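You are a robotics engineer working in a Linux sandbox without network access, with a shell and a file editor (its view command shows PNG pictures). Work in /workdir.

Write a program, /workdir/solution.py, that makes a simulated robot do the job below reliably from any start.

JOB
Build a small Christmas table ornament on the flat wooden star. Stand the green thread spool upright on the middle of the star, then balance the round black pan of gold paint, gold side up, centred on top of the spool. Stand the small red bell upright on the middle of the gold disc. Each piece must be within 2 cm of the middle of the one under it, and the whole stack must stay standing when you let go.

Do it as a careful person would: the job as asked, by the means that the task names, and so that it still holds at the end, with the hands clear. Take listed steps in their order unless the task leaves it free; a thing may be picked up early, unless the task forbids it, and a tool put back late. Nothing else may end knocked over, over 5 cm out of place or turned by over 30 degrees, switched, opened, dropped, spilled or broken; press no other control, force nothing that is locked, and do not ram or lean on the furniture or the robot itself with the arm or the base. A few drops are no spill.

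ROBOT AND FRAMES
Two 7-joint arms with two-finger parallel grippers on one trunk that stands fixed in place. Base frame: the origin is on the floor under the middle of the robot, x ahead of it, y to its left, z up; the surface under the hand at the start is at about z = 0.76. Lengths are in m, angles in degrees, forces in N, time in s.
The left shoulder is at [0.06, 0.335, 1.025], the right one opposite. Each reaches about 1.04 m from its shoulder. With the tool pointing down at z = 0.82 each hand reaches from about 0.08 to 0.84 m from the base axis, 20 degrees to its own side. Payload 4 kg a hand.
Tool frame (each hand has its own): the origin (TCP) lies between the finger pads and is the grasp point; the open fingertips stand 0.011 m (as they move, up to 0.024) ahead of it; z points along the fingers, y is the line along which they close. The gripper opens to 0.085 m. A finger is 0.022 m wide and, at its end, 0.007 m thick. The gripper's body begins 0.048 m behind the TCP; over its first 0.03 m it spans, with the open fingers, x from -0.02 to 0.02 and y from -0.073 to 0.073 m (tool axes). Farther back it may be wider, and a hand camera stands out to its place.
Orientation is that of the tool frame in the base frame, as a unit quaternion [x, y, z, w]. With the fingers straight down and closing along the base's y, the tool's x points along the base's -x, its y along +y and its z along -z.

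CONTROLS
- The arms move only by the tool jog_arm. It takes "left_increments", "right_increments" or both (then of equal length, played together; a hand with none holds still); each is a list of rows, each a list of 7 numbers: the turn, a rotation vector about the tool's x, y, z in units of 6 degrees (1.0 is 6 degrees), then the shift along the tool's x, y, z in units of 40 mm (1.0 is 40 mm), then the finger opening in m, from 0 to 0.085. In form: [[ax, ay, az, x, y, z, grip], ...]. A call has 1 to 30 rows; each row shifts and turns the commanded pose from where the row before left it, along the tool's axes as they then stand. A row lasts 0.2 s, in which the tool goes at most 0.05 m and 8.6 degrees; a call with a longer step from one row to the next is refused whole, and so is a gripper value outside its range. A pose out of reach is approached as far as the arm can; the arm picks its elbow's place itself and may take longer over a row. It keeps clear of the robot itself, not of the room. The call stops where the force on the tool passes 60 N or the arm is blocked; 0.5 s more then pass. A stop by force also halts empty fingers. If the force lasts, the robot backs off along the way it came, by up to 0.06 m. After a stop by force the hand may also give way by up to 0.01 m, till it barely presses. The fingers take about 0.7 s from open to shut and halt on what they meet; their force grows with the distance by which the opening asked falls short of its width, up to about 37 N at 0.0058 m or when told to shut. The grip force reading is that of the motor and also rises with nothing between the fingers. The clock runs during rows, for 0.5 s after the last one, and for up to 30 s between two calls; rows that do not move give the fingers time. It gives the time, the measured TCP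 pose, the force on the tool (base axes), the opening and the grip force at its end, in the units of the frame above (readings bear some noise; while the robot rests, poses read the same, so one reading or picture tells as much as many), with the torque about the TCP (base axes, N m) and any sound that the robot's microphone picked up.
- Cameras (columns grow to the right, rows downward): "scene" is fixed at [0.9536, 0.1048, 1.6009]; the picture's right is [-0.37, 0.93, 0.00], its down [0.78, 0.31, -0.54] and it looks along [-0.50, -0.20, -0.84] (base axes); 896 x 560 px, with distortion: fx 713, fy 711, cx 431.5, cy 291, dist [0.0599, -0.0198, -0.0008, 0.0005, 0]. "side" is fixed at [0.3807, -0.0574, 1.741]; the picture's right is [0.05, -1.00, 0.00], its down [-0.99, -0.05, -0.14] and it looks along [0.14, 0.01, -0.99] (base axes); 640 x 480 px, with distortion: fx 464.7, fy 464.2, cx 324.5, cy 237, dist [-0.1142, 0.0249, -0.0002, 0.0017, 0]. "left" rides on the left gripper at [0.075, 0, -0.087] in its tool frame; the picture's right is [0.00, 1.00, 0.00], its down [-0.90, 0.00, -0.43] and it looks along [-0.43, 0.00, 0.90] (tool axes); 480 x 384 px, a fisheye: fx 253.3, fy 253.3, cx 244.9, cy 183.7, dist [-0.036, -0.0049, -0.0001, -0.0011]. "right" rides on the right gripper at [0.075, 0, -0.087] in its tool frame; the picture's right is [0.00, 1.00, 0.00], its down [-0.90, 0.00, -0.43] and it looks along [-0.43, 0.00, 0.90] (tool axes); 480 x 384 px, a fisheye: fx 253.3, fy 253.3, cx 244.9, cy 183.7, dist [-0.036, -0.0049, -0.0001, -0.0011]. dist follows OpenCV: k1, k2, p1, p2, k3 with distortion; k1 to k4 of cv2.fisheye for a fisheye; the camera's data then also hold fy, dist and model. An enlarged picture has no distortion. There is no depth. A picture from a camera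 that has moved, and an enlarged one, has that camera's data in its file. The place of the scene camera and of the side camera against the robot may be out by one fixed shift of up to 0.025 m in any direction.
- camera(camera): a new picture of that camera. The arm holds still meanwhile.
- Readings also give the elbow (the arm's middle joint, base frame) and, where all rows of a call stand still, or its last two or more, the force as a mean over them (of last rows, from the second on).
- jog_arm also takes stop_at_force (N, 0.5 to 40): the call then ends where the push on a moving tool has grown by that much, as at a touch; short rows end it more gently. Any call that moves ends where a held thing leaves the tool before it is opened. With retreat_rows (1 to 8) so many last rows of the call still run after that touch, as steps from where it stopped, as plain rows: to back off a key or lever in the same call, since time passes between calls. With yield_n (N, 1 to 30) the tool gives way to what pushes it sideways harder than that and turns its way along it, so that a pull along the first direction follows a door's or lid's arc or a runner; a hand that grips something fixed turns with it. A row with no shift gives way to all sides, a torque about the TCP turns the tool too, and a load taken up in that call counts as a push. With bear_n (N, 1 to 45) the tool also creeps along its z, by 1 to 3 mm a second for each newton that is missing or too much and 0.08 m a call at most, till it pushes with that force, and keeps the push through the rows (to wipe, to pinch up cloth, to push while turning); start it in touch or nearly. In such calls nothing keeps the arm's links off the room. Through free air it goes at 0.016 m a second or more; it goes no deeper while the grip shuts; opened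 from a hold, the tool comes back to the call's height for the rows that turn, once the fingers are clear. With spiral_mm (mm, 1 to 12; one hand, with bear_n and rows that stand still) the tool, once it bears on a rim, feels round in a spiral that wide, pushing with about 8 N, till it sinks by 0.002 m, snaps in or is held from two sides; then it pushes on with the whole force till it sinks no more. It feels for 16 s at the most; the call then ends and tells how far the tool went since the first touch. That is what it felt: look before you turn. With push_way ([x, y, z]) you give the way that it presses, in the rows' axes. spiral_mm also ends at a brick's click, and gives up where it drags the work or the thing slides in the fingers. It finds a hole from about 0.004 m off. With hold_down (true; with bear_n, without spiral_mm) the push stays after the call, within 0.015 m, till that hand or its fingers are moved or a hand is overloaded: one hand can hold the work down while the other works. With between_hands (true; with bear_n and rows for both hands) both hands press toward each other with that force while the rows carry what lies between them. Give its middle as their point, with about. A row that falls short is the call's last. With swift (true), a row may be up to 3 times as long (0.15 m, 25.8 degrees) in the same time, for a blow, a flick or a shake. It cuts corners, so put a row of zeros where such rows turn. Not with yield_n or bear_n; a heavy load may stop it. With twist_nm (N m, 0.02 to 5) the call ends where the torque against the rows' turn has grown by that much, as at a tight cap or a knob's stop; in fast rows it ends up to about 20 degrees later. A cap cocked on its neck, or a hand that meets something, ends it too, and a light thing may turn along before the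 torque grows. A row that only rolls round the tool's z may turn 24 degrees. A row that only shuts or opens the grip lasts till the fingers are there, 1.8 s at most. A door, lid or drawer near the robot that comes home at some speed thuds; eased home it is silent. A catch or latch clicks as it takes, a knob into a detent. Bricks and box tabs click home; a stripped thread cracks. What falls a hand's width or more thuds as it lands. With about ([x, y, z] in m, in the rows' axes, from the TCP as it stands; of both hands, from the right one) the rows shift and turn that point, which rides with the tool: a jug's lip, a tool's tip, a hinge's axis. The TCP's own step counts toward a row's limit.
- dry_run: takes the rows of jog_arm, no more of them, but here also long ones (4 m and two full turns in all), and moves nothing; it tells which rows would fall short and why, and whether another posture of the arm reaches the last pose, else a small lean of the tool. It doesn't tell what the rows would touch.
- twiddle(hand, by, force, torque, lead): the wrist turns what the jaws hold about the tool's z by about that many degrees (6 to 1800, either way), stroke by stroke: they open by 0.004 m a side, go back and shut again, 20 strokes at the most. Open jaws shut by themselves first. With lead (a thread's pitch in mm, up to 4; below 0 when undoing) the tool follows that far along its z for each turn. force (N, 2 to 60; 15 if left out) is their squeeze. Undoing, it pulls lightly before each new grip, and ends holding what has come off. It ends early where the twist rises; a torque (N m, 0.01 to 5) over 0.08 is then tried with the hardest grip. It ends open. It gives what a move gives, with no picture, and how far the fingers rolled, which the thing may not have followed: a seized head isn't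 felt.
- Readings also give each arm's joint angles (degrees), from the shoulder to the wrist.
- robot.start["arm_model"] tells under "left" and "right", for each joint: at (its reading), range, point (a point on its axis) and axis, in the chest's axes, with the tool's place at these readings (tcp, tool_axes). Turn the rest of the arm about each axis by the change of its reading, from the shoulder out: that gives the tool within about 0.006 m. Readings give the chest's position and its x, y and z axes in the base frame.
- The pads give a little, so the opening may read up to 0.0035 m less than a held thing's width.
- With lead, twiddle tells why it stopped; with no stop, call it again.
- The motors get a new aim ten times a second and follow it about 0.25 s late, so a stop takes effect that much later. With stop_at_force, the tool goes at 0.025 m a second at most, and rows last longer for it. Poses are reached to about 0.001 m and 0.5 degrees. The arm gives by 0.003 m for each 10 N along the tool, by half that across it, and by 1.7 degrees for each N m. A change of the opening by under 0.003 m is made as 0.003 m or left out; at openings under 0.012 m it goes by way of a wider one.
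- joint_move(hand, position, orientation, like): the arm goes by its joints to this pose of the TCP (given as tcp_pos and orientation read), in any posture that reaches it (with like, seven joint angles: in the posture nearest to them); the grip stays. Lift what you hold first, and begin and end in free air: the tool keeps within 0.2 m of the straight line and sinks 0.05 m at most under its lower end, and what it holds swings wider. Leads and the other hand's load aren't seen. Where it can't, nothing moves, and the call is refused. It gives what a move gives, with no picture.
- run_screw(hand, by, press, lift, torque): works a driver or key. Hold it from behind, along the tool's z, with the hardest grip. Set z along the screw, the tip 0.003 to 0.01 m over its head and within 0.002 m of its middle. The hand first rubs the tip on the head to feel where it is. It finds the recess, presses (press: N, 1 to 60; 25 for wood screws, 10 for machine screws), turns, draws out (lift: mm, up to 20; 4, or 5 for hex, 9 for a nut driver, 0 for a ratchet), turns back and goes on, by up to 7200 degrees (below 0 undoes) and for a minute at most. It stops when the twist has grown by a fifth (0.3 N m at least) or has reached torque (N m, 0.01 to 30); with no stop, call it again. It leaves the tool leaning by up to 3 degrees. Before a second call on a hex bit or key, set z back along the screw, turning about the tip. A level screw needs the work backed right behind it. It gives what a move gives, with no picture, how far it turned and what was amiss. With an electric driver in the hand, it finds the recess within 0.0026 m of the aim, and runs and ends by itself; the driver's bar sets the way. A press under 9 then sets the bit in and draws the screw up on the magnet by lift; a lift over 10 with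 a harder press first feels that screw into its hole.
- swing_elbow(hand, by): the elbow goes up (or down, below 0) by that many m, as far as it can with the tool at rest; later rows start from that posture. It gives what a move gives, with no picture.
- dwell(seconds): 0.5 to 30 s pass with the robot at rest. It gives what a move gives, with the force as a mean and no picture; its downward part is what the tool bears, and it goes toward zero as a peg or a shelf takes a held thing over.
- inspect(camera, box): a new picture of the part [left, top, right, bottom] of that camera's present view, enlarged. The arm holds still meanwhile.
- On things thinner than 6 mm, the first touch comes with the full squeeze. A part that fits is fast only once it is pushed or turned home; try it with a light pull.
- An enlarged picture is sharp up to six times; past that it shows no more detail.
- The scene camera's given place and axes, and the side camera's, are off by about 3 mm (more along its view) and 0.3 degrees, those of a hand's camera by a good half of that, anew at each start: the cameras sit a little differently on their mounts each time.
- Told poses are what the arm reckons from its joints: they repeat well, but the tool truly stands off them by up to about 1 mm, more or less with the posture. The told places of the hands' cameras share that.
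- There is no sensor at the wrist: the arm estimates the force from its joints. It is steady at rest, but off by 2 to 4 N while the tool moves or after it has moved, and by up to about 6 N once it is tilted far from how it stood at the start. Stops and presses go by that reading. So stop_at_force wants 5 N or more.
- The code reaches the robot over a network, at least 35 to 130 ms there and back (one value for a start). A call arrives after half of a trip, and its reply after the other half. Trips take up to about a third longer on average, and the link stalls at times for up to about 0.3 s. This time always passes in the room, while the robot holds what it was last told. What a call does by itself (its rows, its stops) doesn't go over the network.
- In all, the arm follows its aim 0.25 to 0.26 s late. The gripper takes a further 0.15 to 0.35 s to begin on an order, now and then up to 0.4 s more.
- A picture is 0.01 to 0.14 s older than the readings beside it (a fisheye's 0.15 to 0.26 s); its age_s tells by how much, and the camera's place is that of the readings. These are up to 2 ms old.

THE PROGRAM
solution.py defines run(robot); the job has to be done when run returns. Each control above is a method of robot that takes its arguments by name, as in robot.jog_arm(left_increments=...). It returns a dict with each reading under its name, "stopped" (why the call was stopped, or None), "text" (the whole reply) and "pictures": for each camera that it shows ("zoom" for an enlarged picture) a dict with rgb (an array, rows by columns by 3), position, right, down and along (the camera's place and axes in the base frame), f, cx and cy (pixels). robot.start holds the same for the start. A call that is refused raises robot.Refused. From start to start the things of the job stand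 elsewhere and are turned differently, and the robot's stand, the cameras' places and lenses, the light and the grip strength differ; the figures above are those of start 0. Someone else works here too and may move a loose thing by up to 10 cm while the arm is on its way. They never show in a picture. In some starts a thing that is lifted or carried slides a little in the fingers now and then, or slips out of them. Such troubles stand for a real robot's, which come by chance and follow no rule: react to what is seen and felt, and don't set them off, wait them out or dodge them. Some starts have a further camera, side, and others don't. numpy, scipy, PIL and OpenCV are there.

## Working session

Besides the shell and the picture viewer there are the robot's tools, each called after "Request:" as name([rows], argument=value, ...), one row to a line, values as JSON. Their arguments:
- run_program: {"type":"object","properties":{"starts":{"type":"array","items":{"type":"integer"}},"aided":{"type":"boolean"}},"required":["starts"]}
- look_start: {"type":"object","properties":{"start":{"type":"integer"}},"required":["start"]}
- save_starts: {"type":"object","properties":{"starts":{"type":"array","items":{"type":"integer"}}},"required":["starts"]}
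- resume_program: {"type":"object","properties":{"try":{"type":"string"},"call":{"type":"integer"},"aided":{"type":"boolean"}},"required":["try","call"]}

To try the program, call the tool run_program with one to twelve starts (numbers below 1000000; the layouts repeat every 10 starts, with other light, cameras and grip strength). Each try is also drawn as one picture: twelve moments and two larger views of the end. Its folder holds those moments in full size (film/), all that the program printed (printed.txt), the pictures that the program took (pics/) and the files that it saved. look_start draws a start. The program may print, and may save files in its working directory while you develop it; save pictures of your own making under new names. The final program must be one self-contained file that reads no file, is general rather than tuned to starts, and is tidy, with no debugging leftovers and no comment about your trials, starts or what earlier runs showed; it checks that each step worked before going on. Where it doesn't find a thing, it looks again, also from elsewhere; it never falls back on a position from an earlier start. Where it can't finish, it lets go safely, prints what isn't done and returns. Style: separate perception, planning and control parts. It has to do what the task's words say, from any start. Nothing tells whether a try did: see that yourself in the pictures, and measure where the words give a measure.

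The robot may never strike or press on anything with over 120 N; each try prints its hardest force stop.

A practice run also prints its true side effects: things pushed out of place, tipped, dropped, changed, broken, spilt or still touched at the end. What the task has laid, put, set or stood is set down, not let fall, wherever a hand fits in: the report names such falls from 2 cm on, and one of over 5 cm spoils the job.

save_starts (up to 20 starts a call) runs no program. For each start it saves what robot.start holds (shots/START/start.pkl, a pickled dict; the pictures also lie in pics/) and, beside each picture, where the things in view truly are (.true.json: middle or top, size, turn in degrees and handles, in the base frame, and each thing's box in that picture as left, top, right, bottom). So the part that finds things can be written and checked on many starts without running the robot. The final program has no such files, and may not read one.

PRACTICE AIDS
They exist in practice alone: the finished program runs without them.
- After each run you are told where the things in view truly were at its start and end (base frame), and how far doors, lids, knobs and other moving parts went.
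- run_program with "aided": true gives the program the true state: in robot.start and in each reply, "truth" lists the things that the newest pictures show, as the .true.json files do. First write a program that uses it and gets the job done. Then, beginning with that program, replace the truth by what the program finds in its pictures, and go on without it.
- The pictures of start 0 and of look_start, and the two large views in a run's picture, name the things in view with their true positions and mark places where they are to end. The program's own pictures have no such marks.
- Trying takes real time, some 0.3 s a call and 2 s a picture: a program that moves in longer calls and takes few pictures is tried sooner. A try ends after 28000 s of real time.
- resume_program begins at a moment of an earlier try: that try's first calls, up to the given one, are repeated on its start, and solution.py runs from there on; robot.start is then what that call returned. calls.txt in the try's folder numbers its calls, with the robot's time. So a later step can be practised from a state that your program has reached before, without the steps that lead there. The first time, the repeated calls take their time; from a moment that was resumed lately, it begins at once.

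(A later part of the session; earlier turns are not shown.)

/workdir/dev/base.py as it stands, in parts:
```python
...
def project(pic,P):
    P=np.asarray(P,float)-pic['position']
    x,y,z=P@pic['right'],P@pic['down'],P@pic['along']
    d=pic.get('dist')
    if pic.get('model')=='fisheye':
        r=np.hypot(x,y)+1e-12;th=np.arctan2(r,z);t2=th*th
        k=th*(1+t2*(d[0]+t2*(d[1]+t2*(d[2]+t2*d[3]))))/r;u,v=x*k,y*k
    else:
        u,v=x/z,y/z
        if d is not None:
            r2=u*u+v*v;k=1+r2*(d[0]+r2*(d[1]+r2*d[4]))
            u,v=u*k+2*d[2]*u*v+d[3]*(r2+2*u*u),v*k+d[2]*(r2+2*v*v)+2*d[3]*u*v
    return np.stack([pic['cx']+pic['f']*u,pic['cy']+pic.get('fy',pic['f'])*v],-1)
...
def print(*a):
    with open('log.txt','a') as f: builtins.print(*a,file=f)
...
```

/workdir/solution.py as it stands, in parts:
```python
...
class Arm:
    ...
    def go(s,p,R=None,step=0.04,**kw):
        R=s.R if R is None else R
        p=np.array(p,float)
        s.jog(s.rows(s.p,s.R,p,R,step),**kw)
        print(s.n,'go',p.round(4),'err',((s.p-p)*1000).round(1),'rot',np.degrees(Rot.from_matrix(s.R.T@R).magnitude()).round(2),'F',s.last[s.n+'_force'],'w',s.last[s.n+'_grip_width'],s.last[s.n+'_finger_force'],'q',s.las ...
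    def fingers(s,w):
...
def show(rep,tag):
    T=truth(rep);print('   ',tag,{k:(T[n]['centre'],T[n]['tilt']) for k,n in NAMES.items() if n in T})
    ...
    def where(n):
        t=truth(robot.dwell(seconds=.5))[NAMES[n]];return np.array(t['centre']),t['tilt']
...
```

```bash
cd /workdir; cat > dev/p1_models.py <<'E'
"""Stacks the spool on the wooden star, the paint pan on the spool and the bell on the pan.

Parts: models (shapes and frames), perception, planning, control and the job itself.
Lengths are in metres and angles in degrees, in the base frame unless said otherwise.
"""
from dataclasses import dataclass, replace
from functools import cached_property

import cv2
import numpy as np
from scipy.ndimage import maximum_filter, maximum_filter1d
from scipy.spatial.transform import Rotation

# =============================================================================
# Models
# =============================================================================

TABLE_Z = 0.76
UP = np.array([0.0, 0.0, 1.0])


def sin(degrees):
    return np.sin(np.radians(degrees))


def cos(degrees):
    return np.cos(np.radians(degrees))


def wrap(degrees):
    return (degrees + 180) % 360 - 180


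def length(vectors):
    return np.linalg.norm(vectors, axis=-1)


def unit(vectors):
    return vectors / (length(vectors)[..., None] + 1e-12)


def heading(vectors):
    return np.degrees(np.arctan2(vectors[..., 1], vectors[..., 0]))


def angle_between(a, b):
    return np.degrees(np.arccos(np.clip(np.sum(unit(a) * unit(b), axis=-1), -1, 1)))


def apart(a, b):
    """Level distance between points."""
    return length((a - b)[..., :2])


def at_height(point, z):
    return np.array([point[0], point[1], z])


def turned_part(*rings):
    """Corner points of a convex solid of revolution, given as (radius, height) rings."""
    angles = np.arange(0, 360, 10)
    return np.vstack([np.column_stack([r * cos(angles), r * sin(angles), np.full(angles.size, z)])
                      for r, z in rings])


def star_arms(outer, inner, thickness):
    """Corner points of the five convex arms of a flat star."""
    return [np.array([[r * cos(tip + off), r * sin(tip + off), z] for z in (0, thickness)
                      for r, off in ((inner, -36), (outer, 0), (inner, 36), (inner / 2, 180))])
            for tip in range(0, 360, 72)]


@dataclass(frozen=True, eq=False)
class Piece:
    name: str
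    radius: float
    height: float
    parts: list              # (colour, corners of a convex part), measured from the foot's middle
    rest_tilts: tuple        # tilts at which it can lie on the table
    tolerance: float = 0.0   # accepted offset from the middle of the piece under it
    rights_from: float = 0.0  # tilt from which it settles upright by itself
    grip_height: tuple = ()  # where the pads hold it above its foot: (standing, tipped)
    grip_width: tuple = ()   # opening to ask for a moderate squeeze: (standing, tipped)
    grip_depth: tuple = ()   # how far the fingertips pass that place: (standing, tipped)

    @cached_property
    def centred_parts(self):
        return [(colour, corners - UP * self.height / 2) for colour, corners in self.parts]

    @property
    def extent(self):
        return np.hypot(self.radius, self.height / 2)


STAR = Piece("wooden star", 0.045, 0.005,
             [("wood", arm) for arm in star_arms(0.045, 0.021, 0.005)], (0,))
SPOOL = Piece("thread spool", 0.014, 0.043,
              [("white", turned_part((0.0125, 0), (0.014, 0.002), (0.0135, 0.005))),
               ("green", turned_part((0.0125, 0.005), (0.0125, 0.038))),
               ("white", turned_part((0.0135, 0.038), (0.014, 0.041), (0.0125, 0.043)))],
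              (0, 90, 180), tolerance=0.011, rights_from=12,
              grip_height=(0.030, 0.0215), grip_width=(0.0235, 0.0235), grip_depth=(0.012, 0.010))
PAN = Piece("paint pan", 0.029, 0.011,
            [("black", turned_part((0.029, 0), (0.029, 0.011))),
             ("gold", turned_part((0.0255, 0.0111)))],
            (0, 90, 180), tolerance=0.007, rights_from=72,
            grip_height=(0.007, 0.0055), grip_width=(0.0535, 0.0535), grip_depth=(0.006, 0.008))
BELL = Piece("bell", 0.011, 0.018,
             [("red", turned_part((0.011, 0), (0.008, 0.005))),
              ("red", turned_part((0.008, 0.005), (0.007, 0.0135), (0.004, 0.018)))],
             (0, 107, 180), tolerance=0.014, rights_from=30,
             grip_height=(0.008, 0.002), grip_width=(0.012, 0.0155), grip_depth=(0.004, 0.006))
ORDER = (STAR, SPOOL, PAN, BELL)


@dataclass(frozen=True, eq=False)
class Pose:
    """Where a piece is: its middle, its axes (z runs from foot to top) and how well it was seen."""
    piece: Piece
    centre: np.ndarray
    axes: np.ndarray
    quality: float = 0.0

    @staticmethod
    def resting(piece, place, tilt=0.0, towards=0.0, level=TABLE_Z):
        """The piece on a level surface, its top tilted towards the given heading."""
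        axes = Rotation.from_euler("ZY", [towards, tilt], degrees=True).as_matrix()
        return Pose(piece, at_height(place, 0.0), axes).set_on(level)

    @property
    def axis(self):
        return self.axes[:, 2]

    @property
    def tilt(self):
        return angle_between(self.axis, UP)

    @cached_property
    def parts(self):
        return [(colour, self.centre + corners @ self.axes.T)
                for colour, corners in self.piece.centred_parts]

    @property
    def bottom(self):
        return min(corners[:, 2].min() for _, corners in self.parts)

    @property
    def top(self):
        return max(corners[:, 2].max() for _, corners in self.parts)

    def set_on(self, level):
        return replace(self, centre=self.centre + UP * (level - self.bottom))

    def distance(self, points):
        """Signed distance of points from the cylinder that encloses the piece."""
        local = (points - self.centre) @ self.axes
        out = np.stack([length(local[..., :2]) - self.piece.radius,
                        np.abs(local[..., 2]) - self.piece.height / 2], axis=-1)
        return length(np.maximum(out, 0)) + np.minimum(out.max(axis=-1), 0)


E
cat > dev/p2_perception.py <<'E'
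# =============================================================================
# Perception
# =============================================================================

TABLE_RGB = np.array([220.0, 145.0, 180.0])   # pictures are balanced so that the table reads this
CELL = 0.002                                  # the table is mapped on a grid of this pitch
GRID = np.stack(np.meshgrid(np.arange(0.2, 1.12, CELL), np.arange(-0.7, 0.8, CELL), [TABLE_Z],
                            indexing="ij"), axis=-1)[:, :, 0]
SURE, LIKELY = 0.80, 0.58                     # fit qualities


def ramp(values, zero, one):
    return np.clip((values - zero) / (one - zero), 0, 1)


def table_gain(rgb):
    """Channel gains that undo brightness and colour cast, or None if too little table shows."""
    small = cv2.resize(rgb, None, fx=0.25, fy=0.25, interpolation=cv2.INTER_AREA).astype(float)
    r, g, b = small.transpose(2, 0, 1)
    table = (r > 90) & (g < 0.82 * r) & (g > 0.5 * r) & (b > 1.08 * g)
    return TABLE_RGB / np.median(small[table], axis=0) if table.mean() > 0.1 else None


def colour_maps(rgb):
    """How much each pixel of a balanced picture looks like each material, from 0 to 1."""
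    r, g, b = rgb.transpose(2, 0, 1) + 4
    light = np.maximum(r, g)
    green = ramp(g / np.maximum(r, b), 1.0, 1.25) * ramp(g, 15, 30)
    red = ramp(g / r, 0.55, 0.25) * ramp(b / r, 0.64, 0.42) * ramp(r, 40, 70)
    return {
        "light": light,
        "table": (ramp(g / r, 0.46, 0.54) * ramp(g / r, 0.86, 0.78) * ramp(b / g, 1.06, 1.14)
                  * ramp(b / r, 1.02, 0.94) * ramp(r, 80, 110)),
        "green": green,
        "red": red,
        "black": ramp(light, 125, 60) * (1 - np.maximum(green, red)),
        "gold": (ramp(b / g, 1.12, 1.0) * ramp(g / r, 0.5, 0.62) * ramp(g / r, 1.15, 1.03)
                 * ramp(light, 50, 100)),
        "white": (ramp(g / r, 0.72, 0.86) * ramp(b / g, 0.86, 0.95) * ramp(b / r, 1.14, 1.06)
                  * ramp(light, 95, 150)),
        "wood": (ramp(b / g, 0.98, 0.88) * ramp(b / g, 0.62, 0.78) * ramp(g / r, 0.68, 0.82)
                 * ramp(g / r, 1.08, 1.0) * ramp(light, 90, 140)),
    }


def lookup(image, pixels):
    """Bilinear values of an image at (column, row) positions; 0 outside of it."""
    flat = np.clip(pixels, -9, 9999).astype(np.float32).reshape(-1, 2)
    padded = np.pad(flat, ((0, -len(flat) % 256), (0, 0))).reshape(-1, 256, 2)
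    values = cv2.remap(image, padded, None, cv2.INTER_LINEAR)
    return values.ravel()[:len(flat)].reshape(pixels.shape[:-1])


def grid_lookup(table_map, points):
    return lookup(table_map, ((points - GRID[0, 0]) / CELL)[..., 1::-1])


def annulus(inner, outer):
    steps = np.arange(-int(outer / CELL), int(outer / CELL) + 1) * CELL
    radius = np.hypot(*np.meshgrid(steps, steps))
    return ((radius >= inner) & (radius <= outer)).astype(np.uint8)


def ring_mean(table_map, inner, outer):
    kernel = annulus(inner, outer).astype(np.float32)
    return cv2.filter2D(table_map, -1, kernel / kernel.sum())


def depth_inside(mask):
    """Signed distance of each grid cell from the edge of a mask, positive inside."""
    inside, outside = (cv2.distanceTransform(m.astype(np.uint8), cv2.DIST_L2, 5) for m in (mask, ~mask))
    return np.clip((inside - outside) * CELL, -1, 1)


class Lens:
    """A camera's place and optics."""

    def __init__(self, picture):
        self.picture = picture
        self.position = np.array(picture["position"], float)
        self.axes = np.column_stack([picture["right"], picture["down"], picture["along"]])
        self.size = np.array(picture["rgb"].shape[1::-1])

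    def project(self, points):
        picture = self.picture
        x, y, z = np.moveaxis((points - self.position) @ self.axes, -1, 0)
        k = picture.get("dist")
        if picture.get("model") == "fisheye":
            radius = np.hypot(x, y) + 1e-12
            angle = np.minimum(np.arctan2(radius, z), 1.6)
            scale = angle * np.polyval([*k[::-1], 1], angle ** 2) / radius
            u, v = x * scale, y * scale
        else:
            depth = np.maximum(z, np.hypot(x, y) / 3 + 1e-9)
            u, v = x / depth, y / depth
            if k is not None:
                r2 = np.minimum(u * u + v * v, 1.5)
                scale = np.polyval([k[4], k[1], k[0], 1], r2)
                u, v = (u * scale + 2 * k[2] * u * v + k[3] * (r2 + 2 * u * u),
                        v * scale + 2 * k[3] * u * v + k[2] * (r2 + 2 * v * v))
        return np.stack([picture["cx"] + picture["f"] * u,
                         picture["cy"] + picture.get("fy", picture["f"]) * v], axis=-1)

    def box(self, centre, radius):
        """Left, top, right and bottom of a ball's image."""
        way = unit(centre - self.position)
        across = unit(np.cross(way, self.axes[:, 1]))
        angles = np.arange(0, 360, 30)[:, None]
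        rim = self.project(centre + radius * (cos(angles) * across + sin(angles) * np.cross(way, across)))
        return np.concatenate([rim.min(axis=0), rim.max(axis=0)])

    def shows(self, centre, radius):
        box = self.box(centre, radius)
        return bool((box[:2] >= 0).all() and (box[2:] < self.size).all())

    def slide_to(self, points, z):
        """Points moved along their lines of sight to the given height."""
        rays = points - self.position
        return self.position + rays * ((z - self.position[2]) / np.minimum(rays[..., 2:], -1e-3))


class View(Lens):
    """A picture, sorted into materials."""

    def __init__(self, picture, gain):
        super().__init__(picture)
        smooth = cv2.GaussianBlur(picture["rgb"].astype(np.float32), (0, 0),
                                  0.6 if "dist" in picture else 1.2)
        self.maps = colour_maps(smooth * np.float32(gain))

    def sample(self, colour, points):
        return lookup(self.maps[colour], self.project(points))

    def from_above(self, height, *colours):
        """Material maps laid out on the table's grid at a height; grazing sight is left out."""
        points = GRID + UP * height
        pixels = self.project(points)
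        pixels[apart(points, self.position) > 2.6 * (self.position[2] - TABLE_Z)] = -9
        return [lookup(self.maps[colour], pixels) for colour in colours]

    @cached_property
    def bare_table(self):
        return self.from_above(0, "table")[0] > 0.5

    @cached_property
    def flat_depth(self):
        """How far each cell lies inside what looks flat: bare table or a sheet of paper."""
        pale = (self.from_above(0, "light")[0] > 170) & ~self.bare_table
        pale = cv2.morphologyEx(pale.astype(np.uint8), cv2.MORPH_CLOSE, annulus(0, 0.006))
        sheets = cv2.dilate(cv2.erode(pale, annulus(0, 0.024)), annulus(0, 0.034))
        return depth_inside(cv2.medianBlur(sheets | self.bare_table, 3) > 0)

    def clearance(self, points):
        """Free room around points, as far as this picture shows flat ground through them."""
        ground = self.slide_to(points, TABLE_Z)
        nearness = (self.position[2] - points[..., 2]) / (self.position[2] - TABLE_Z)
        return np.where(nearness > 0.1, grid_lookup(self.flat_depth, ground) * nearness, -1.0)


def star_cues(view):
    wood, table = view.from_above(STAR.height, "wood", "table")
    best = np.zeros_like(wood)
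    for turn in range(0, 72, 8):
        shape = np.zeros((61, 61), np.uint8)
        for _, corners in Pose.resting(STAR, (0, 0), towards=turn).parts:
            cv2.fillConvexPoly(shape, cv2.convexHull(np.int32(np.round(corners[:, :2] / CELL + 30))), 1)
        around = cv2.dilate(shape, annulus(0, 0.012)) - shape
        best = np.maximum(best, cv2.filter2D(wood, -1, shape / shape.sum() - around / around.sum()))
    return [best * ramp(ring_mean(table, 0.05, 0.07), 0.0, 0.1)]


def spool_cues(view):
    green, white = view.from_above(SPOOL.height / 2, "green", "white")
    thread = ring_mean(green, 0, 0.006) - 3 * ring_mean(green, 0.036, 0.044)
    thread *= ramp(ring_mean(white, 0, 0.03), 0.0, 0.05)
    white, table = view.from_above(SPOOL.height, "white", "table")
    flange = ring_mean(white, 0.007, 0.012) ** 3 * (1 - ring_mean(np.maximum(white, table), 0, 0.002))
    return [thread, flange - 0.5 * ring_mean(white, 0.018, 0.024)]


def pan_cues(view):
    light, gold, black, table = view.from_above(PAN.height * 0.8, "light", "gold", "black", "table")
    dark = ramp(light, 170, 70) * (light > 0)
    disc = np.minimum(ring_mean(dark, 0.025, 0.029), ring_mean(np.maximum(gold, black), 0, 0.022))
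    on_edge = 0.5 * ring_mean(black, 0, 0.008) * ramp(ring_mean(table, 0.045, 0.055), 0.6, 0.9)
    return [disc - ring_mean(dark, 0.038, 0.046), on_edge]


def bell_cues(view):
    red, = view.from_above(BELL.height / 2, "red")
    return [ring_mean(red, 0, 0.007) - 1.5 * ring_mean(red, 0.018, 0.026)]


CUES = {STAR: star_cues, SPOOL: spool_cues, PAN: pan_cues, BELL: bell_cues}


def candidates(piece, view, near=None, within=0.0):
    """The likeliest middles of a piece in a picture, as (score, point), best first."""
    found = []
    for cue in CUES[piece](view):
        if near is not None:
            cue = cue * (apart(GRID, view.slide_to(near, TABLE_Z + piece.height / 2)) < within)
        peaks = (cue == maximum_filter(cue, 21)) & (cue > 0.25)
        found += zip(cue[peaks], GRID[peaks] + UP * piece.height / 2)
    distinct = []
    for score, point in sorted(found, key=lambda item: -item[0]):
        if all(apart(point, other) > 0.006 for _, other in distinct):
            distinct.append((score, point))
    return distinct[:4]


def outline(pose, view, others):
    """Draws the piece into a view.

    Gives the visible edges as (points, pixels, normals, inner colour, outer colour), the picture
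    of part numbers and the colour of each number. What other pieces hide is left out.
    """
    from_below = (view.position - pose.centre) @ pose.axis < 0
    parts = pose.parts[::-1] if from_below else pose.parts
    colours = ["ground"] + [colour for colour, _ in parts] + ["hidden"]
    labels = np.zeros(view.size[::-1], np.uint8)

    def paint(corners, number):
        pixels = view.project(corners)
        hull = cv2.convexHull(pixels.astype(np.float32), returnPoints=False)[:, 0]
        cv2.fillConvexPoly(labels, np.int32(pixels[hull] * 16), number, shift=4)
        hull = np.append(hull, hull[0])
        return corners[hull], pixels[hull]

    hulls = [paint(corners, number) for number, (_, corners) in enumerate(parts, 1)]
    for other in others:
        nearer = length(other.centre - view.position) < length(pose.centre - view.position)
        if other.piece is not STAR and (nearer or pose.piece is STAR):
            for _, corners in other.parts:
                paint(corners + 0.002 * unit(corners - other.centre), len(colours) - 1)

    def label_at(pixels):
        inside = ((pixels > 1) & (pixels < view.size - 2)).all(axis=1)
        column, row = np.clip(np.round(pixels), 0, view.size - 1).astype(int).T
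        return np.where(inside, labels[row, column], len(colours) - 1)

    spacing = np.ptp(view.box(pose.centre, pose.piece.extent)[::2]) / 24
    edges = []
    for number, (corners, pixels) in enumerate(hulls, 1):
        sides = np.diff(pixels, axis=0)
        run = np.concatenate([[0], np.cumsum(length(sides) + 1e-9)])
        place = np.interp(np.arange(0, run[-1], spacing), run, np.arange(len(run)))
        side, share = place.astype(int), place[:, None] % 1
        points = corners[side] * (1 - share) + corners[side + 1] * share
        spots = view.project(points)
        normals = unit(sides[side] @ np.array([[0, -1], [1, 0]]))
        inner, outer = label_at(spots - 1.5 * normals), label_at(spots + 2 * normals)
        for behind in range(number):
            keep = (inner == number) & (outer == behind)
            if keep.any() and colours[behind] != colours[number]:
                edges.append((points[keep], spots[keep], normals[keep], colours[number], colours[behind]))
    return edges, labels, colours


def match_edges(edges, view, reach):
    """Seeks each model edge in the picture, up to `reach` to either side.

    Gives the model's points, the ways across the edge in space, the offsets and the contrasts.
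    """
    matches = []
    for points, spots, normals, inner, outer in edges:
        moved = view.project(points[:, None] + 1e-4 * np.eye(3)) - spots[:, None]
        gradient = np.einsum("nij,nj->ni", moved, normals) / 1e-4
        pixels_per_metre = length(gradient)
        pitch = np.maximum(reach / 10 * pixels_per_metre, 0.7)
        steps = np.arange(-12, 13)
        line = spots[:, None] + (pitch[:, None] * steps)[..., None] * normals[:, None]
        profile = lookup(view.maps[inner], line)
        if outer != "ground":
            profile = (profile - lookup(view.maps[outer], line)) / 2
        drop = np.maximum(profile[:, :-4] + profile[:, 1:-3] - profile[:, 3:-1] - profile[:, 4:], 0) / 2
        steps = steps[2:-2]
        peak = np.argmax(drop * np.exp(-(steps / 12) ** 2), axis=1)
        weight = drop ** 2 * (np.abs(steps - steps[peak, None]) <= 2) + 1e-9
        offset = weight @ steps / weight.sum(axis=1) * pitch / pixels_per_metre
        matches.append((points, unit(gradient), offset, drop[np.arange(len(peak)), peak]))
    return [np.concatenate(column) for column in zip(*matches)]


def fit_quality(pose, view, others):
    """From 0 to 1: how much of the model's edges and of its faces the picture bears out."""
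    edges, labels, colours = outline(pose, view, others)
    if sum(len(edge[0]) for edge in edges) < 12:
        return 0.0
    _, _, offset, contrast = match_edges(edges, view, 0.003)
    slack = 0.0005 + 0.02 * pose.piece.extent
    on_edge = np.mean(ramp(contrast, 0.08, 0.25) * np.exp(-(offset / slack) ** 2 / 2))
    faces = [view.maps[colours[number]][labels == number] for number in range(1, len(colours) - 1)]
    return float(on_edge ** 0.7 * np.concatenate(faces).mean())


def fit(start, views, others, freedom, reaches=(0.008, 0.006, 0.004, 0.003, 0.002, 0.002)):
    """Moves a pose until its edges lie on those of the pictures.

    `freedom` holds the expected errors of the start: three shifts and three turns.
    """
    stiffness = 1 / np.concatenate([freedom[:3], np.radians(freedom[3:])]) ** 2
    pose = start
    for reach in reaches:
        moved = np.concatenate([pose.centre - start.centre,
                                Rotation.from_matrix(pose.axes @ start.axes.T).as_rotvec()])
        normal, pull = np.diag(stiffness), -stiffness * moved
        for view in views:
            edges = outline(pose, view, others)[0]
            if edges:
                points, ways, offset, contrast = match_edges(edges, view, reach)
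                rows = np.hstack([ways, np.cross(points - pose.centre, ways)])
                weight = (ramp(contrast, 0.08, 0.4) / (1 + (offset / (0.4 * reach)) ** 2)
                          / (0.4 * reach) ** 2)
                normal += rows.T @ (rows * weight[:, None])
                pull += rows.T @ (weight * offset)
        step = np.linalg.solve(normal, pull)
        pose = Pose(pose.piece, pose.centre + step[:3],
                    Rotation.from_rotvec(step[3:]).as_matrix() @ pose.axes)
    return replace(pose, quality=np.mean([fit_quality(pose, view, others) for view in views]))


SLIDING = (0.02, 0.02, 0.004, 1.0, 1.0, 40.0)
TUMBLING = (0.02, 0.02, 0.010, 20.0, 20.0, 40.0)


def identify(piece, point, views, others):
    """The pose that best explains a piece seen at `point` in the first view, however it lies."""
    def guess(tilt, towards=0.0, lift=0.0):
        pose = Pose.resting(piece, point, tilt, towards, TABLE_Z + lift)
        return replace(pose, centre=views[0].slide_to(point, pose.centre[2]))

    def best_of(guesses, freedom):
        rough = [fit(pose, views, others, SLIDING, (0.012, 0.008, 0.004)) for pose in guesses]
        rough.sort(key=lambda pose: -pose.quality)
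        return max((fit(pose, views, others, freedom) for pose in rough[:3]),
                   key=lambda pose: pose.quality)

    if piece is STAR:
        return best_of([guess(0, turn) for turn in range(0, 72, 18)], SLIDING)
    stacked = sum(under.height for under in ORDER[:ORDER.index(piece)])
    standing = best_of([guess(0), guess(0, lift=stacked)], SLIDING)
    tilts = (25, 55, 90, 150) if piece is PAN else piece.rest_tilts[1:2]
    tipped = best_of([guess(0), guess(180)]
                     + [guess(tilt, towards) for tilt in tilts for towards in range(0, 360, 45)], TUMBLING)
    return tipped if tipped.quality > standing.quality + 0.05 else standing


def end_on(pose, view):
    """How squarely a view faces one of a piece's ends: the cosine, positive for its top."""
    return unit(view.position - pose.centre) @ pose.axis


def orient_spool(pose, view):
    """Turns the spool's model end for end if need be: only its top shows a bore."""
    side = np.sign(end_on(pose, view))
    end = pose.centre + side * pose.axis * SPOOL.height / 2
    bore, face = (view.sample("light", end + turned_part(*((r, 0) for r in radii)) @ pose.axes.T)
                  for radii in ((0.001, 0.002, 0.003, 0.004), (0.007, 0.009)))
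    has_bore = np.percentile(bore, 10) < 0.82 * np.median(face)
    return pose if has_bore == (side > 0) else replace(pose, axes=pose.axes * [1, -1, -1])


E
cat > dev/t_coarse.py <<'E'
import sys,json,glob,pickle,time
exec(open('dev/p1_models.py').read()+open('dev/p2_perception.py').read())
N={STAR:'wooden star',SPOOL:'thread spool',PAN:'gold paint pan',BELL:'bell ornament'}
res={p:[] for p in N}
t0=time.time()
for s in map(int,sys.argv[1:]):
    st=pickle.load(open(f'shots/{s}/start.pkl','rb'))
    for c,pic in st['pictures'].items():
        g=table_gain(pic['rgb']);v=View(pic,g if g is not None else np.ones(3))
        T={t['name']:t for t in json.load(open(f'shots/{s}/pics/000_{c}.true.json'))['things']}
        for p in N:
            if N[p] not in T: continue
            cs=candidates(p,v);tr=np.array(T[N[p]]['centre'])
            good=max([sc for sc,pt in cs if apart(pt,tr)<.04],default=0);bad=max([(sc,tuple(pt[:2].round(2).tolist())) for sc,pt in cs if apart(pt,tr)>=.04],default=(0,0))
            res[p].append((s,c,good,bad))
print(time.time()-t0)
for p,r in res.items():
    for cams in (('scene',),('side',),('left','right')):
        q=[x for x in r if x[1] in cams]
        print(p.name,cams,'true',np.percentile([x[2] for x in q],[0,10,50,90]).round(2),'false',np.percentile([x[3][0] for x in q],[50,90,100]).round(2),'wrong first',sum(x[3][0]>=x[2] for x in q),len(q), [(x[0],round(float(x[2]),2),round(float(x[3][0]),2),x[3][1]) for x in q if x[3][0]>=x[2] and len(cams)==1][:4])
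E
python3 dev/t_coarse.py $(seq 0 19)
```

```text
39.461570262908936
wooden star ('scene',) true [0.82 0.85 0.86 0.88] false [0.31 0.45 0.48] wrong first 0 20 []
wooden star ('side',) true [0.5  0.8  0.84 0.86] false [0.3  0.44 0.62] wrong first 0 20 []
wooden star ('left', 'right') true [0.49 0.66 0.81 0.87] false [0.37 0.54 0.66] wrong first 0 40 []
thread spool ('scene',) true [0.67 0.68 1.   1.  ] false [0.   0.97 1.  ] wrong first 2 20 [(12, 0.91, 1.0, (0.96, -0.14)), (19, 0.91, 1.0, (0.87, -0.13))]
thread spool ('side',) true [0.25 0.42 0.65 0.98] false [0.99 1.   1.  ] wrong first 15 20 [(0, 0.59, 0.97, (0.99, -0.15)), (1, 0.25, 0.98, (0.92, -0.2)), (2, 0.74, 1.0, (0.99, -0.14)), (3, 0.8, 0.99, (0.99, -0.15))]
thread spool ('left', 'right') true [0. 0. 1. 1.] false [0.69 0.96 1.  ] wrong first 9 40 []
paint pan ('scene',) true [0.39 0.43 0.81 0.87] false [0.5  0.59 0.65] wrong first 4 20 [(0, 0.39, 0.44, (0.39, -0.02)), (2, 0.43, 0.59, (0.2, 0.72)), (3, 0.4, 0.44, (0.21, 0.41)), (11, 0.51, 0.54, (0.2, 0.41))]
paint pan ('side',) true [0.   0.   0.59 0.78] false [0.6  0.74 0.8 ] wrong first 13 20 [(0, 0.51, 0.54, (0.49, -0.16)), (1, 0.53, 0.54, (0.24, 0.28)), (3, 0.0, 0.64, (0.44, 0.42)), (5, 0.0, 0.64, (0.62, 0.08))]
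paint pan ('left', 'right') true [0.   0.   0.   0.76] false [0.52 0.61 0.78] wrong first 26 40 []
bell ('scene',) true [1. 1. 1. 1.] false [0.67 0.82 0.83] wrong first 0 20 []
bell ('side',) true [0.99 1.   1.   1.  ] false [0.82 0.92 0.96] wrong first 0 20 []
bell ('left', 'right') true [0.96 0.97 1.   1.  ] false [0.73 0.84 0.88] wrong first 0 40 []
```

```bash
cd /workdir; python3 - <<'E'
s=open('dev/p2_perception.py').read()
a=s.index('def pan_cues');b=s.index('def bell_cues')
s=s[:a]+'''def pan_cues(view):
    light, gold, black, table = view.from_above(PAN.height * 0.8, "light", "gold", "black", "table")
    beside_rim = np.minimum(1.3 * ring_mean(light, 0, 0.02), ring_mean(light, 0.038, 0.046))
    rim = ramp(ring_mean(light, 0.025, 0.029) / (beside_rim + 1), 0.95, 0.55)
    clear = ring_mean(np.maximum(table, ramp(light, 120, 170)), 0.042, 0.05)
    gold_side = ring_mean(gold, 0, 0.02) ** 2 * rim * ramp(clear, 0.3, 0.7)
    black_side = (ring_mean(black, 0, 0.024) + ring_mean(black, 0, 0.008)) / 2 * ramp(clear, 0.6, 0.9)
    return [gold_side, black_side]


'''+s[b:]
a=s.index('def identify');b=s.index('def end_on')
s=s[:a]+'''def identify(piece, point, level, views, others):
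    """The pose that best explains a piece seen at `point` in the first view, however it lies."""
    def guess(tilt, towards=0.0):
        pose = Pose.resting(piece, point, tilt, towards, level)
        return replace(pose, centre=views[0].slide_to(point, pose.centre[2]))

    def best_of(guesses, freedom):
        rough = [fit(pose, views, others, SLIDING, (0.012, 0.008, 0.004)) for pose in guesses]
        rough.sort(key=lambda pose: -pose.quality)
        return max((fit(pose, views, others, freedom) for pose in rough[:3]),
                   key=lambda pose: pose.quality)

    if piece is STAR:
        return best_of([guess(0, turn) for turn in range(0, 72, 18)], SLIDING)
    standing = best_of([guess(0)], SLIDING)
    if standing.quality > 0.9:
        return standing
    tilts = (25, 55, 90, 150) if piece is PAN else piece.rest_tilts[1:2]
    leaning = [guess(tilt, towards) for tilt in tilts for towards in range(0, 360, 45)]
    tipped = best_of([guess(0), guess(180)] + leaning, TUMBLING)
    return tipped if tipped.quality > standing.quality + 0.05 else standing


'''+s[b:]
s+='''class Eyes:
    """Takes the pictures and keeps what they showed: the pieces' poses and the free room."""

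    def __init__(self, robot):
        self.robot = robot
        self.fixed = [name for name in robot.start["pictures"] if name not in SIDES]
        self.poses = {}
        self.gains = {}
        self.hand_views = []
        self.bare_table = np.zeros(GRID.shape[:2], bool)
        for name, picture in robot.start["pictures"].items():
            self.take_in(name, picture)

    def take_in(self, camera, picture):
        gain = table_gain(picture["rgb"])
        self.gains[camera] = self.gains.get(camera, np.ones(3)) if gain is None else gain
        view = View(picture, self.gains[camera])
        if camera in SIDES:
            self.hand_views = self.hand_views[-7:] + [view]
            self.bare_table |= view.bare_table
        return view

    def picture(self, camera):
        return self.take_in(camera, self.robot.camera(camera=camera)["pictures"][camera])

    def enlarge(self, camera, lens, centre, radius):
        """An enlarged view round a point, or None if the point is out of the picture."""
        if not lens.shows(centre, radius / 5):
            return None
        box = np.clip(lens.box(centre, radius), 0, np.tile(lens.size, 2))
        reply = self.robot.inspect(camera=camera, box=[int(round(edge)) for edge in box])
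        picture = reply["pictures"]["zoom"]
        gain = table_gain(picture["rgb"])
        return View(picture, self.gains[camera] if gain is None else gain)

    def others(self, piece):
        return [pose for other, pose in self.poses.items() if other is not piece]

    def recognise(self, piece, views, near, level=TABLE_Z):
        """The best pose for a piece about a place in enlarged views."""
        others = self.others(piece)
        best = identify(piece, near, level, views, others)
        if best.quality < SURE:
            stacked = TABLE_Z + sum(under.height for under in ORDER[:ORDER.index(piece)])
            levels = [TABLE_Z] + [stacked] * (piece in (PAN, BELL))
            for _, point in candidates(piece, views[0], near, 0.05)[:2]:
                for level in levels:
                    if best.quality < SURE:
                        best = max(best, identify(piece, point, level, views, others),
                                   key=lambda pose: pose.quality)
        return best

    def sight(self, piece, wide_views, near=None):
        """Seeks a piece in current wide pictures and checks the likely places in enlarged ones."""
        leads = [(score, camera, point) for camera, view in wide_views.items()
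                 for score, point in candidates(piece, view, near, 0.16)
                 if min(apart(point, SHOULDERS[side]) for side in SIDES) < FARTHEST]
        leads.sort(key=lambda lead: ramp(lead[2][0], 0.8, 1.0) - lead[0])
        best, refuted = None, []
        for _, camera, point in leads[:8]:
            if sum(apart(point, place) < 0.04 for place in refuted) > 1:
                continue
            view = self.enlarge(camera, wide_views[camera], point, piece.extent + 0.03)
            pose = view and self.recognise(piece, [view], point)
            if pose and pose.quality > (best.quality if best else LIKELY):
                best = pose
            if best and best.quality > SURE:
                break
            refuted.append(point)
        return best

    def note(self, pose):
        """Keeps a measured pose, set onto what it rests on; a poor one is forgotten instead."""
        if pose.quality < LIKELY:
            self.poses.pop(pose.piece, None)
            return
        level = max([TABLE_Z] + [under.top for under in self.others(pose.piece)
                                 if apart(under.centre, pose.centre) < min(under.piece.radius, 0.03)
                                 and under.top < pose.bottom + 0.008 and pose.piece is not STAR])
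        self.poses[pose.piece] = pose.set_on(level) if pose.bottom < level + 0.007 else pose

    def clearance(self, points, newest=8):
        return np.max([view.clearance(points) for view in self.hand_views[-newest:]], axis=0)


'''
open('dev/p2_perception.py','w').write(s)
s=open('dev/p1_models.py').read()
s+='''SIDES = {"left": 1, "right": -1}
SHOULDERS = {side: np.array([0.06, 0.335 * sign, 1.025]) for side, sign in SIDES.items()}
UPPER_ARM, FOREARM, WRIST_TO_TCP = 0.421, 0.314, 0.310
FARTHEST = 1.0          # level reach from a shoulder
FINGER_HALF_WIDTH = 0.011
WIDE_OPEN = 0.085

# A stance is a tool pose with a level closing line: [x, y, z, yaw, lean]. The yaw is the heading
# of the camera's side of the hand; a positive lean tips the fingers from straight down that way.
PARKED = {side: np.array([0.33, 0.335 * sign, 1.0, 0.0, 0.0]) for side, sign in SIDES.items()}


def tool_axes(yaw, lean):
    yaw, lean = np.broadcast_arrays(yaw, lean)
    x = np.stack([cos(yaw) * cos(lean), sin(yaw) * cos(lean), sin(lean)], axis=-1)
    z = np.stack([cos(yaw) * sin(lean), sin(yaw) * sin(lean), -cos(lean)], axis=-1)
    return np.stack([x, np.cross(z, x), z], axis=-1)


def stance_axes(stances):
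    return tool_axes(stances[..., 3], stances[..., 4])


def stances_at(places, tool_point, yaw, lean):
    """Stances that bring a point of the tool frame to the given places."""
    tcp = places - tool_axes(yaw, lean) @ tool_point
    return np.stack(np.broadcast_arrays(*np.moveaxis(tcp, -1, 0), yaw, lean), axis=-1)


def raised(stances, by):
    return stances + np.multiply.outer(by, [0, 0, 1, 0, 0])


def from_tool(stances, points):
    """Points of the tool frame in the base frame, for each stance."""
    return stances[..., None, :3] + points @ np.swapaxes(stance_axes(stances), -1, -2)


def fingertip(opening):
    """How far the fingertips stand ahead of the TCP; they swing forward as they close."""
    return np.interp(opening, [0.0, 0.02, 0.04, 0.058, 0.07, 0.085],
                     [0.0243, 0.0241, 0.0223, 0.0193, 0.0161, 0.0108])


def hand_balls(opening):
    """Balls (x, y, z, radius) that cover the hand in the tool frame: the fingers' and the rest."""
    tip, half = fingertip(opening), opening / 2
    finger = [(x, half + 0.004, tip - 0.004, 0.004) for x in (-0.007, 0.0, 0.007)]
    finger += [(x, half + 0.007, tip - back, 0.007) for x in (-0.005, 0.005) for back in (0.014, 0.03)]
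    body = [(0, half + 0.011, tip - 0.053, 0.013), (0, half + 0.026, tip - 0.056, 0.012),
            (0, 0.062, -0.072, 0.016), (0, 0.016, -0.068, 0.021), (0, 0, -0.135, 0.048),
            (-0.046, 0.008, -0.094, 0.013), (0.080, 0.003, -0.102, 0.019)]
    return [np.vstack([balls, np.multiply(balls, [1, -1, 1, 1])]) for balls in (finger, body)]


def hand_depths(opening, lean):
    """How far the fingers and how far the rest of the hand reach below the TCP."""
    body = hand_balls(opening)[1]
    fingers = fingertip(opening) * cos(lean) + FINGER_HALF_WIDTH * np.abs(sin(lean))
    return fingers, np.max(body[:, 3] - tool_axes(0.0, lean)[..., 2, :] @ body[:, :3].T, axis=-1)


def load_depth(held, lean):
    """How far a held piece, given in the tool frame, reaches below the TCP."""
    corners = np.vstack([corners for _, corners in held.parts])
    return -np.min(tool_axes(0.0, lean)[..., 2, :] @ corners.T, axis=-1)


'''
open('dev/p1_models.py','w').write(s)
E
cat > dev/p3_planning.py <<'E'
# =============================================================================
# Planning
# =============================================================================

SAFE_Z = TABLE_Z + 0.11          # above everything that stands in the work area
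LEANS = np.arange(-55.0, 70.0, 5.0)
DETOUR = 40.0                    # cost of having to pick a piece up once more


def bearing(side, points):
    return heading(points[..., :2] - SHOULDERS[side][:2])


def safe_height(lean):
    return SAFE_Z + np.maximum(*hand_depths(0.0, lean))


def overhead(stances):
    """The same stances, raised until the whole hand is above the things on the table."""
    return raised(stances, np.maximum(safe_height(stances[..., 4]) - stances[..., 2], 0))


def reach_cost(side, stances):
    """How awkward stances are for an arm with its elbow up; infinite where they won't do."""
    pointing = stance_axes(stances)[..., 2]
    wrist = stances[..., :3] - WRIST_TO_TCP * pointing
    arm = wrist - SHOULDERS[side]
    span, swing = length(arm), heading(arm)
    at_wrist = np.arccos(np.clip((span ** 2 + FOREARM ** 2 - UPPER_ARM ** 2) / (2 * span * FOREARM), -1, 1))
    slope = np.degrees(np.arctan2(arm[..., 2], length(arm[..., :2])) - at_wrist)
    twist = wrap(stances[..., 3] - swing)
    outward, sideways = sin(stances[..., 4]) * cos(twist), np.abs(sin(stances[..., 4]) * sin(twist))
    along = outward * cos(slope) + pointing[..., 2] * sin(slope)
    bend = outward * sin(slope) - pointing[..., 2] * cos(slope)
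    other_hand = PARKED[side][:3] * [1, -1, 1]
    usable = ((span > 0.28) & (span < 0.722) & (arm[..., 0] > 0.17) & (np.abs(twist) < 125)
              & (along > cos(110)) & (sideways < 0.06 + 2.2 * np.maximum(bend - 0.1, 0))
              & (np.abs(wrist[..., 1]) < np.maximum(0.40, np.abs(stances[..., 1]) + 0.01))
              & (apart(wrist, other_hand) > 0.22) & (apart(stances[..., :3], other_hand) > 0.22))
    cost = ramp(span, 0.69, 0.722) ** 2 + ramp(span, 0.34, 0.28) + (twist / 75) ** 2 + 2 * sideways
    return np.where(usable, cost, np.inf)


def visit_cost(side, stances):
    """The cost of coming down to stances from above."""
    return (reach_cost(side, stances) + reach_cost(side, overhead(stances))) / 2


def crowding(eyes, stances, balls, pieces, newest=8):
    """How close the hand comes to other things on its way down; infinite if it meets a piece."""
    points, radii = from_tool(stances, balls[:, :3]), balls[:, 3]
    low = points[..., 2] - radii < SAFE_Z - 0.015
    cost = 0.8 * np.sum(low * ramp(eyes.clearance(points, newest) - radii, 0.006, -0.006), axis=-1)
    for pose in pieces:
        gap = np.min([pose.distance(points + UP * rise) - radii for rise in np.arange(0, 0.08, 0.008)],
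                     axis=(0, -1))
        cost = cost + np.where(gap < 0.001, np.inf, 4 * ramp(gap, 0.015, 0.0))
    return cost


def spare_places(eyes, piece):
    """Places on bare table, away from its edge and the other pieces, each with a cost."""
    bare = cv2.medianBlur(eyes.bare_table.astype(np.uint8), 5) > 0
    places, room = GRID[::15, ::15].reshape(-1, 3), depth_inside(bare)[::15, ::15].ravel()
    for pose in eyes.others(piece):
        room = np.minimum(room, apart(places, pose.centre) - 0.07)
    keep = (room > 0.045) & (np.abs(places[:, 1]) < 0.36) & (places[:, 0] < 0.8)
    return places[keep], 4 * ramp(room[keep], 0.09, 0.045)


def lean_cost(piece, lean):
    return (lean / (30.0 if piece is SPOOL else 20.0)) ** 2 * np.where(lean < 0, 3, 1)


def approach_opening(piece):
    return 2 * piece.radius + 0.018


@dataclass(frozen=True)
class Release:
    cost: float
    stance: np.ndarray = None
    on_stack: bool = False


def held_tilt(held, lean):
    """The tilt of a held piece about the closing line at a lean of the tool."""
    axis = tool_axes(0.0, lean) @ held.axis
    return np.degrees(np.arctan2(-axis[..., 0], axis[..., 2]))


def plan_stacking(eyes, side, held, under, keep_yaw=None):
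    """The best stance that stands a held piece upright on the middle of another."""
    piece = held.piece
    upright = wrap(-held_tilt(held, 0.0))
    leans = upright + np.array([0.0, -4.0, 4.0, -8.0, 8.0])
    fingers, body = hand_depths(2 * piece.radius, leans)
    height = under.top + load_depth(held, leans)
    fits = (height - fingers > under.top - (0.02 if piece is PAN else 0.003)) & (height - body > TABLE_Z + 0.01)
    if not fits.any():
        return Release(np.inf)
    yaws = bearing(side, under.centre) + np.arange(-90.0, 91.0, 10.0)[:, None]
    stances = stances_at(under.centre, held.centre, yaws, leans[fits])
    stances[..., 2] = height[fits]
    beside = [pose for pose in eyes.others(piece) if ORDER.index(pose.piece) > ORDER.index(piece)]
    cost = (visit_cost(side, stances) + np.abs(leans[fits] - upright)
            + crowding(eyes, stances, hand_balls(approach_opening(piece))[1], beside))
    if keep_yaw is not None:
        cost = cost + np.abs(wrap(yaws - keep_yaw)) / 20
    best = np.unravel_index(np.argmin(cost), cost.shape)
    return Release(cost[best], stances[best], True)


class Parking:
    """Chooses where and how to put a piece on the table so that the next grasp is a better one."""

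    def __init__(self, eyes, piece, start):
        self.places, cost = spare_places(eyes, piece)
        star = eyes.poses[STAR].centre
        self.cost = cost + 10 * apart(self.places, start) + 3 * apart(self.places, star)
        leans = LEANS[(LEANS >= 0) & (LEANS <= 45)]
        self.onward = np.min([self.radial_cost(side, self.places, leans) + lean_cost(piece, leans)
                              + self.radial_cost(side, star[None], leans) for side in SIDES], axis=(0, 2))

    @staticmethod
    def radial_cost(side, places, leans):
        return visit_cost(side, stances_at(places[:, None] + UP * 0.01, np.array([0, 0, 0.02]),
                                           bearing(side, places)[:, None], leans))

    def plan(self, side, held):
        piece, tilts = held.piece, held_tilt(held, LEANS)
        fingers, body = hand_depths(2 * piece.radius, LEANS)
        load = load_depth(held, LEANS)
        height = np.max([load, fingers + 0.001, body + 0.01], axis=0)
        upright = np.abs(tilts) <= piece.rights_from
        lying = (np.abs(np.abs(tilts) - piece.rest_tilts[1]) < 10) & (piece is not PAN)
        usable = (upright | lying) & (height - load < 0.014)
        if not usable.any() or not len(self.places):
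            return Release(np.inf)
        stances = stances_at(self.places[:, None], held.centre, bearing(side, self.places)[:, None],
                             LEANS[usable])
        stances[..., 2] = TABLE_Z + height[usable]
        tilts = tilts[usable]
        settling = self.onward[:, None] + 8 * (tilts / piece.rights_from) ** 2
        righting = (DETOUR + np.abs(np.abs(tilts) - piece.rest_tilts[1])
                    + self.radial_cost(side, self.places, np.where(tilts > 0, 55.0, -45.0)))
        cost = (DETOUR + self.cost[:, None] + visit_cost(side, stances) + 300 * (height - load)[usable]
                + np.where(upright[usable], settling, righting) + (LEANS[usable] / 40) ** 2)
        best = np.unravel_index(np.argmin(cost), cost.shape)
        return Release(cost[best], stances[best])


@dataclass(frozen=True)
class Grasp:
    cost: float
    side: str = None
    stance: np.ndarray = None
    width: float = 0.0


def in_tool_frame(pose, position, axes):
    """A pose in the frame of a tool whose fingers have centred the piece between them."""
    return Pose(pose.piece, (pose.centre - position) @ axes * [1, 0, 1], axes.T @ pose.axes)


def grasp_stances(pose, side, lean):
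    """The stances at one lean whose pads meet a piece across its diameter, clear of the ground."""
    piece, tipped = pose.piece, int(pose.tilt > 45)
    contact = pose.centre + pose.axis * (piece.grip_height[tipped] - piece.height / 2)
    room = contact[2] - pose.bottom - 0.0015
    toward_corner = 0.008 * sin(lean) * (room < 0.016)
    corner_drop = (FINGER_HALF_WIDTH - abs(toward_corner)) * abs(sin(lean))
    depth = min(piece.grip_depth[tipped], (room - corner_drop) / cos(lean))
    pad = np.array([-toward_corner, 0, fingertip(piece.grip_width[tipped] + 0.004) - depth])
    if sin(pose.tilt) < 0.1:
        yaws = bearing(side, contact) + np.arange(-90.0, 91.0, 7.5)
    else:
        yaws = heading(pose.axis) + np.array([0.0, 180.0])
    stances = stances_at(contact, pad, yaws, lean)
    body = hand_depths(approach_opening(piece), lean)[1]
    return stances if depth > 0.001 and stances[0, 2] - body > TABLE_Z + 0.008 else stances[:0]


def plan_grasp(eyes, pose, under, favoured):
    """The hand and grasp that take a piece onto `under` best, or else to a better place for that.

    With no `under`, the piece is only to be put out of the way.
    """
    piece = pose.piece
    if min(pose.tilt, 180 - pose.tilt) < 10:
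        pose = Pose.resting(piece, pose.centre, 180.0 * (pose.tilt > 90), level=pose.bottom)
    parking = Parking(eyes, piece, pose.centre)
    balls = np.vstack(hand_balls(approach_opening(piece)))
    neighbours = [other for other in eyes.others(piece)
                  if other.piece is not STAR and other.top > pose.bottom + 0.003]
    best = Grasp(np.inf)
    for side in SIDES:
        for lean in sorted(LEANS, key=abs):
            stances = grasp_stances(pose, side, lean)
            if not len(stances):
                continue
            costs = (visit_cost(side, stances) + crowding(eyes, stances, balls, neighbours, newest=3)
                     + lean_cost(piece, lean) * (1 if pose.tilt < 45 else 0.2) + 0.7 * (side != favoured))
            for index in np.argsort(costs)[:2 if len(costs) == 2 else 1]:
                if costs[index] >= best.cost:
                    break
                stance = stances[index]
                held = in_tool_frame(pose, stance[:3], stance_axes(stance))
                onward = plan_stacking(eyes, side, held, under).cost if under else np.inf
                if onward > DETOUR:
                    onward = min(onward, parking.plan(side, held).cost)
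                if costs[index] + onward < best.cost:
                    best = Grasp(costs[index] + onward, side, stance, piece.grip_width[int(pose.tilt > 45)])
    return best


def sight_cost(stances, lens, balls, target, radius):
    """How far off the middle of the hand's picture a target lies; infinite if the hand hides it."""
    local = np.einsum("...i,...ij->...j", target - stances[..., :3], stance_axes(stances))
    to_target, to_balls = local - lens.position, balls[:, :3] - lens.position
    size = np.degrees(radius / length(to_target))
    beside = angle_between(to_target[..., None, :], to_balls) - np.degrees(balls[:, 3] / length(to_balls))
    off_axis = angle_between(to_target, lens.axes[:, 2])
    return np.where((beside.min(axis=-1) > size) & (off_axis + size < 46), (off_axis / 35) ** 2, np.inf)


def travel_cost(start, stances):
    return (length(stances[..., :3] - start[:3]) / 0.4 + np.abs(wrap(stances[..., 3] - start[3])) / 150
            + np.abs(stances[..., 4] - start[4]) / 100)


def within_sides(stances, target):
    """Keeps the hand from going farther to the side than the shoulders or its target."""
    return np.where(np.abs(stances[..., 1]) < max(0.34, abs(target[1])), 0.0, np.inf)


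def plan_look(side, start, lens, opening, target, radius, wish):
    """A stance from which the empty hand's camera sees a target.

    `wish` gives a cost for the way from the target to the camera.
    """
    around, distance, twist, lean = (grid.ravel() for grid in np.meshgrid(
        np.arange(0, 360, 15), np.arange(0.02, 0.4, 0.04), (-50, -25, 0, 25, 50), np.arange(0.0, 56.0, 9.0)))
    places = target + distance[:, None] * np.column_stack([cos(around), sin(around), 0 * around])
    stances = np.column_stack([places[:, :2], safe_height(lean), bearing(side, places) + twist, lean])
    cost = (reach_cost(side, stances) + within_sides(stances, target) + travel_cost(start, stances)
            + sight_cost(stances, lens, np.vstack(hand_balls(opening)), target, radius)
            + wish(unit(from_tool(stances, lens.position[None])[:, 0] - target)))
    return stances[np.argmin(cost)] if np.isfinite(cost.min()) else None


def load_balls(held):
    """Balls that cover a held piece in the tool frame."""
    piece = held.piece
    size = min(piece.radius, piece.height / 2)
    rings = [(piece.radius - size, z) for z in (size - piece.height / 2, piece.height / 2 - size)]
    points = held.centre + turned_part(*rings)[::3] @ held.axes.T
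    return np.column_stack([points, np.full(len(points), size)])


def plan_last_look(eyes, side, start, lens, held, release, under):
    """A stance beside the stack from which the camera sees its top past the held piece."""
    around, distance, rise = (grid.ravel() for grid in np.meshgrid(
        np.arange(0, 360, 15), np.arange(0.0, 0.17, 0.015), (0.035, 0.06, 0.09)))
    stances = release + np.column_stack([distance * cos(around), distance * sin(around), rise,
                                         0 * rise, 0 * rise])
    stances[:, 3] += bearing(side, stances) - bearing(side, release)
    balls = np.vstack([*hand_balls(2 * held.piece.radius), load_balls(held)])
    near_edge = GRID[np.argmax(eyes.bare_table.sum(axis=1) > 100), 0, 0]
    cost = (reach_cost(side, stances) + within_sides(stances, under.centre) + travel_cost(start, stances)
            + sight_cost(stances, lens, balls, at_height(under.centre, under.top), under.piece.radius + 0.004)
            + 10 * distance + 30 * rise + 4 * ramp(stances[:, 0] - near_edge, 0.07, 0.0))
    best = np.argsort(cost)[:60]
    cost = cost[best] + crowding(eyes, stances[best], balls, eyes.others(held.piece)) / 4
    return stances[best[np.argmin(cost)]] if np.isfinite(cost.min()) else raised(release, 0.05)


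def sweep(side, start, end):
    """Stances from one to the next along an arc about the shoulder, which keeps the wrist plain."""
    def polar(stance):
        swing = bearing(side, stance)
        return np.array([swing, apart(stance[:3], SHOULDERS[side]), stance[2], wrap(stance[3] - swing),
                         stance[4]])

    first, last = polar(start), polar(end)
    count = int(max(length(end[:3] - start[:3]) / 0.015, np.abs(last - first)[3:].max() / 4)) + 2
    swing, out, z, twist, lean = np.linspace(first, last, count).T
    return np.column_stack([SHOULDERS[side][0] + out * cos(swing), SHOULDERS[side][1] + out * sin(swing),
                            z, swing + twist, lean])


def plan_route(side, start, end):
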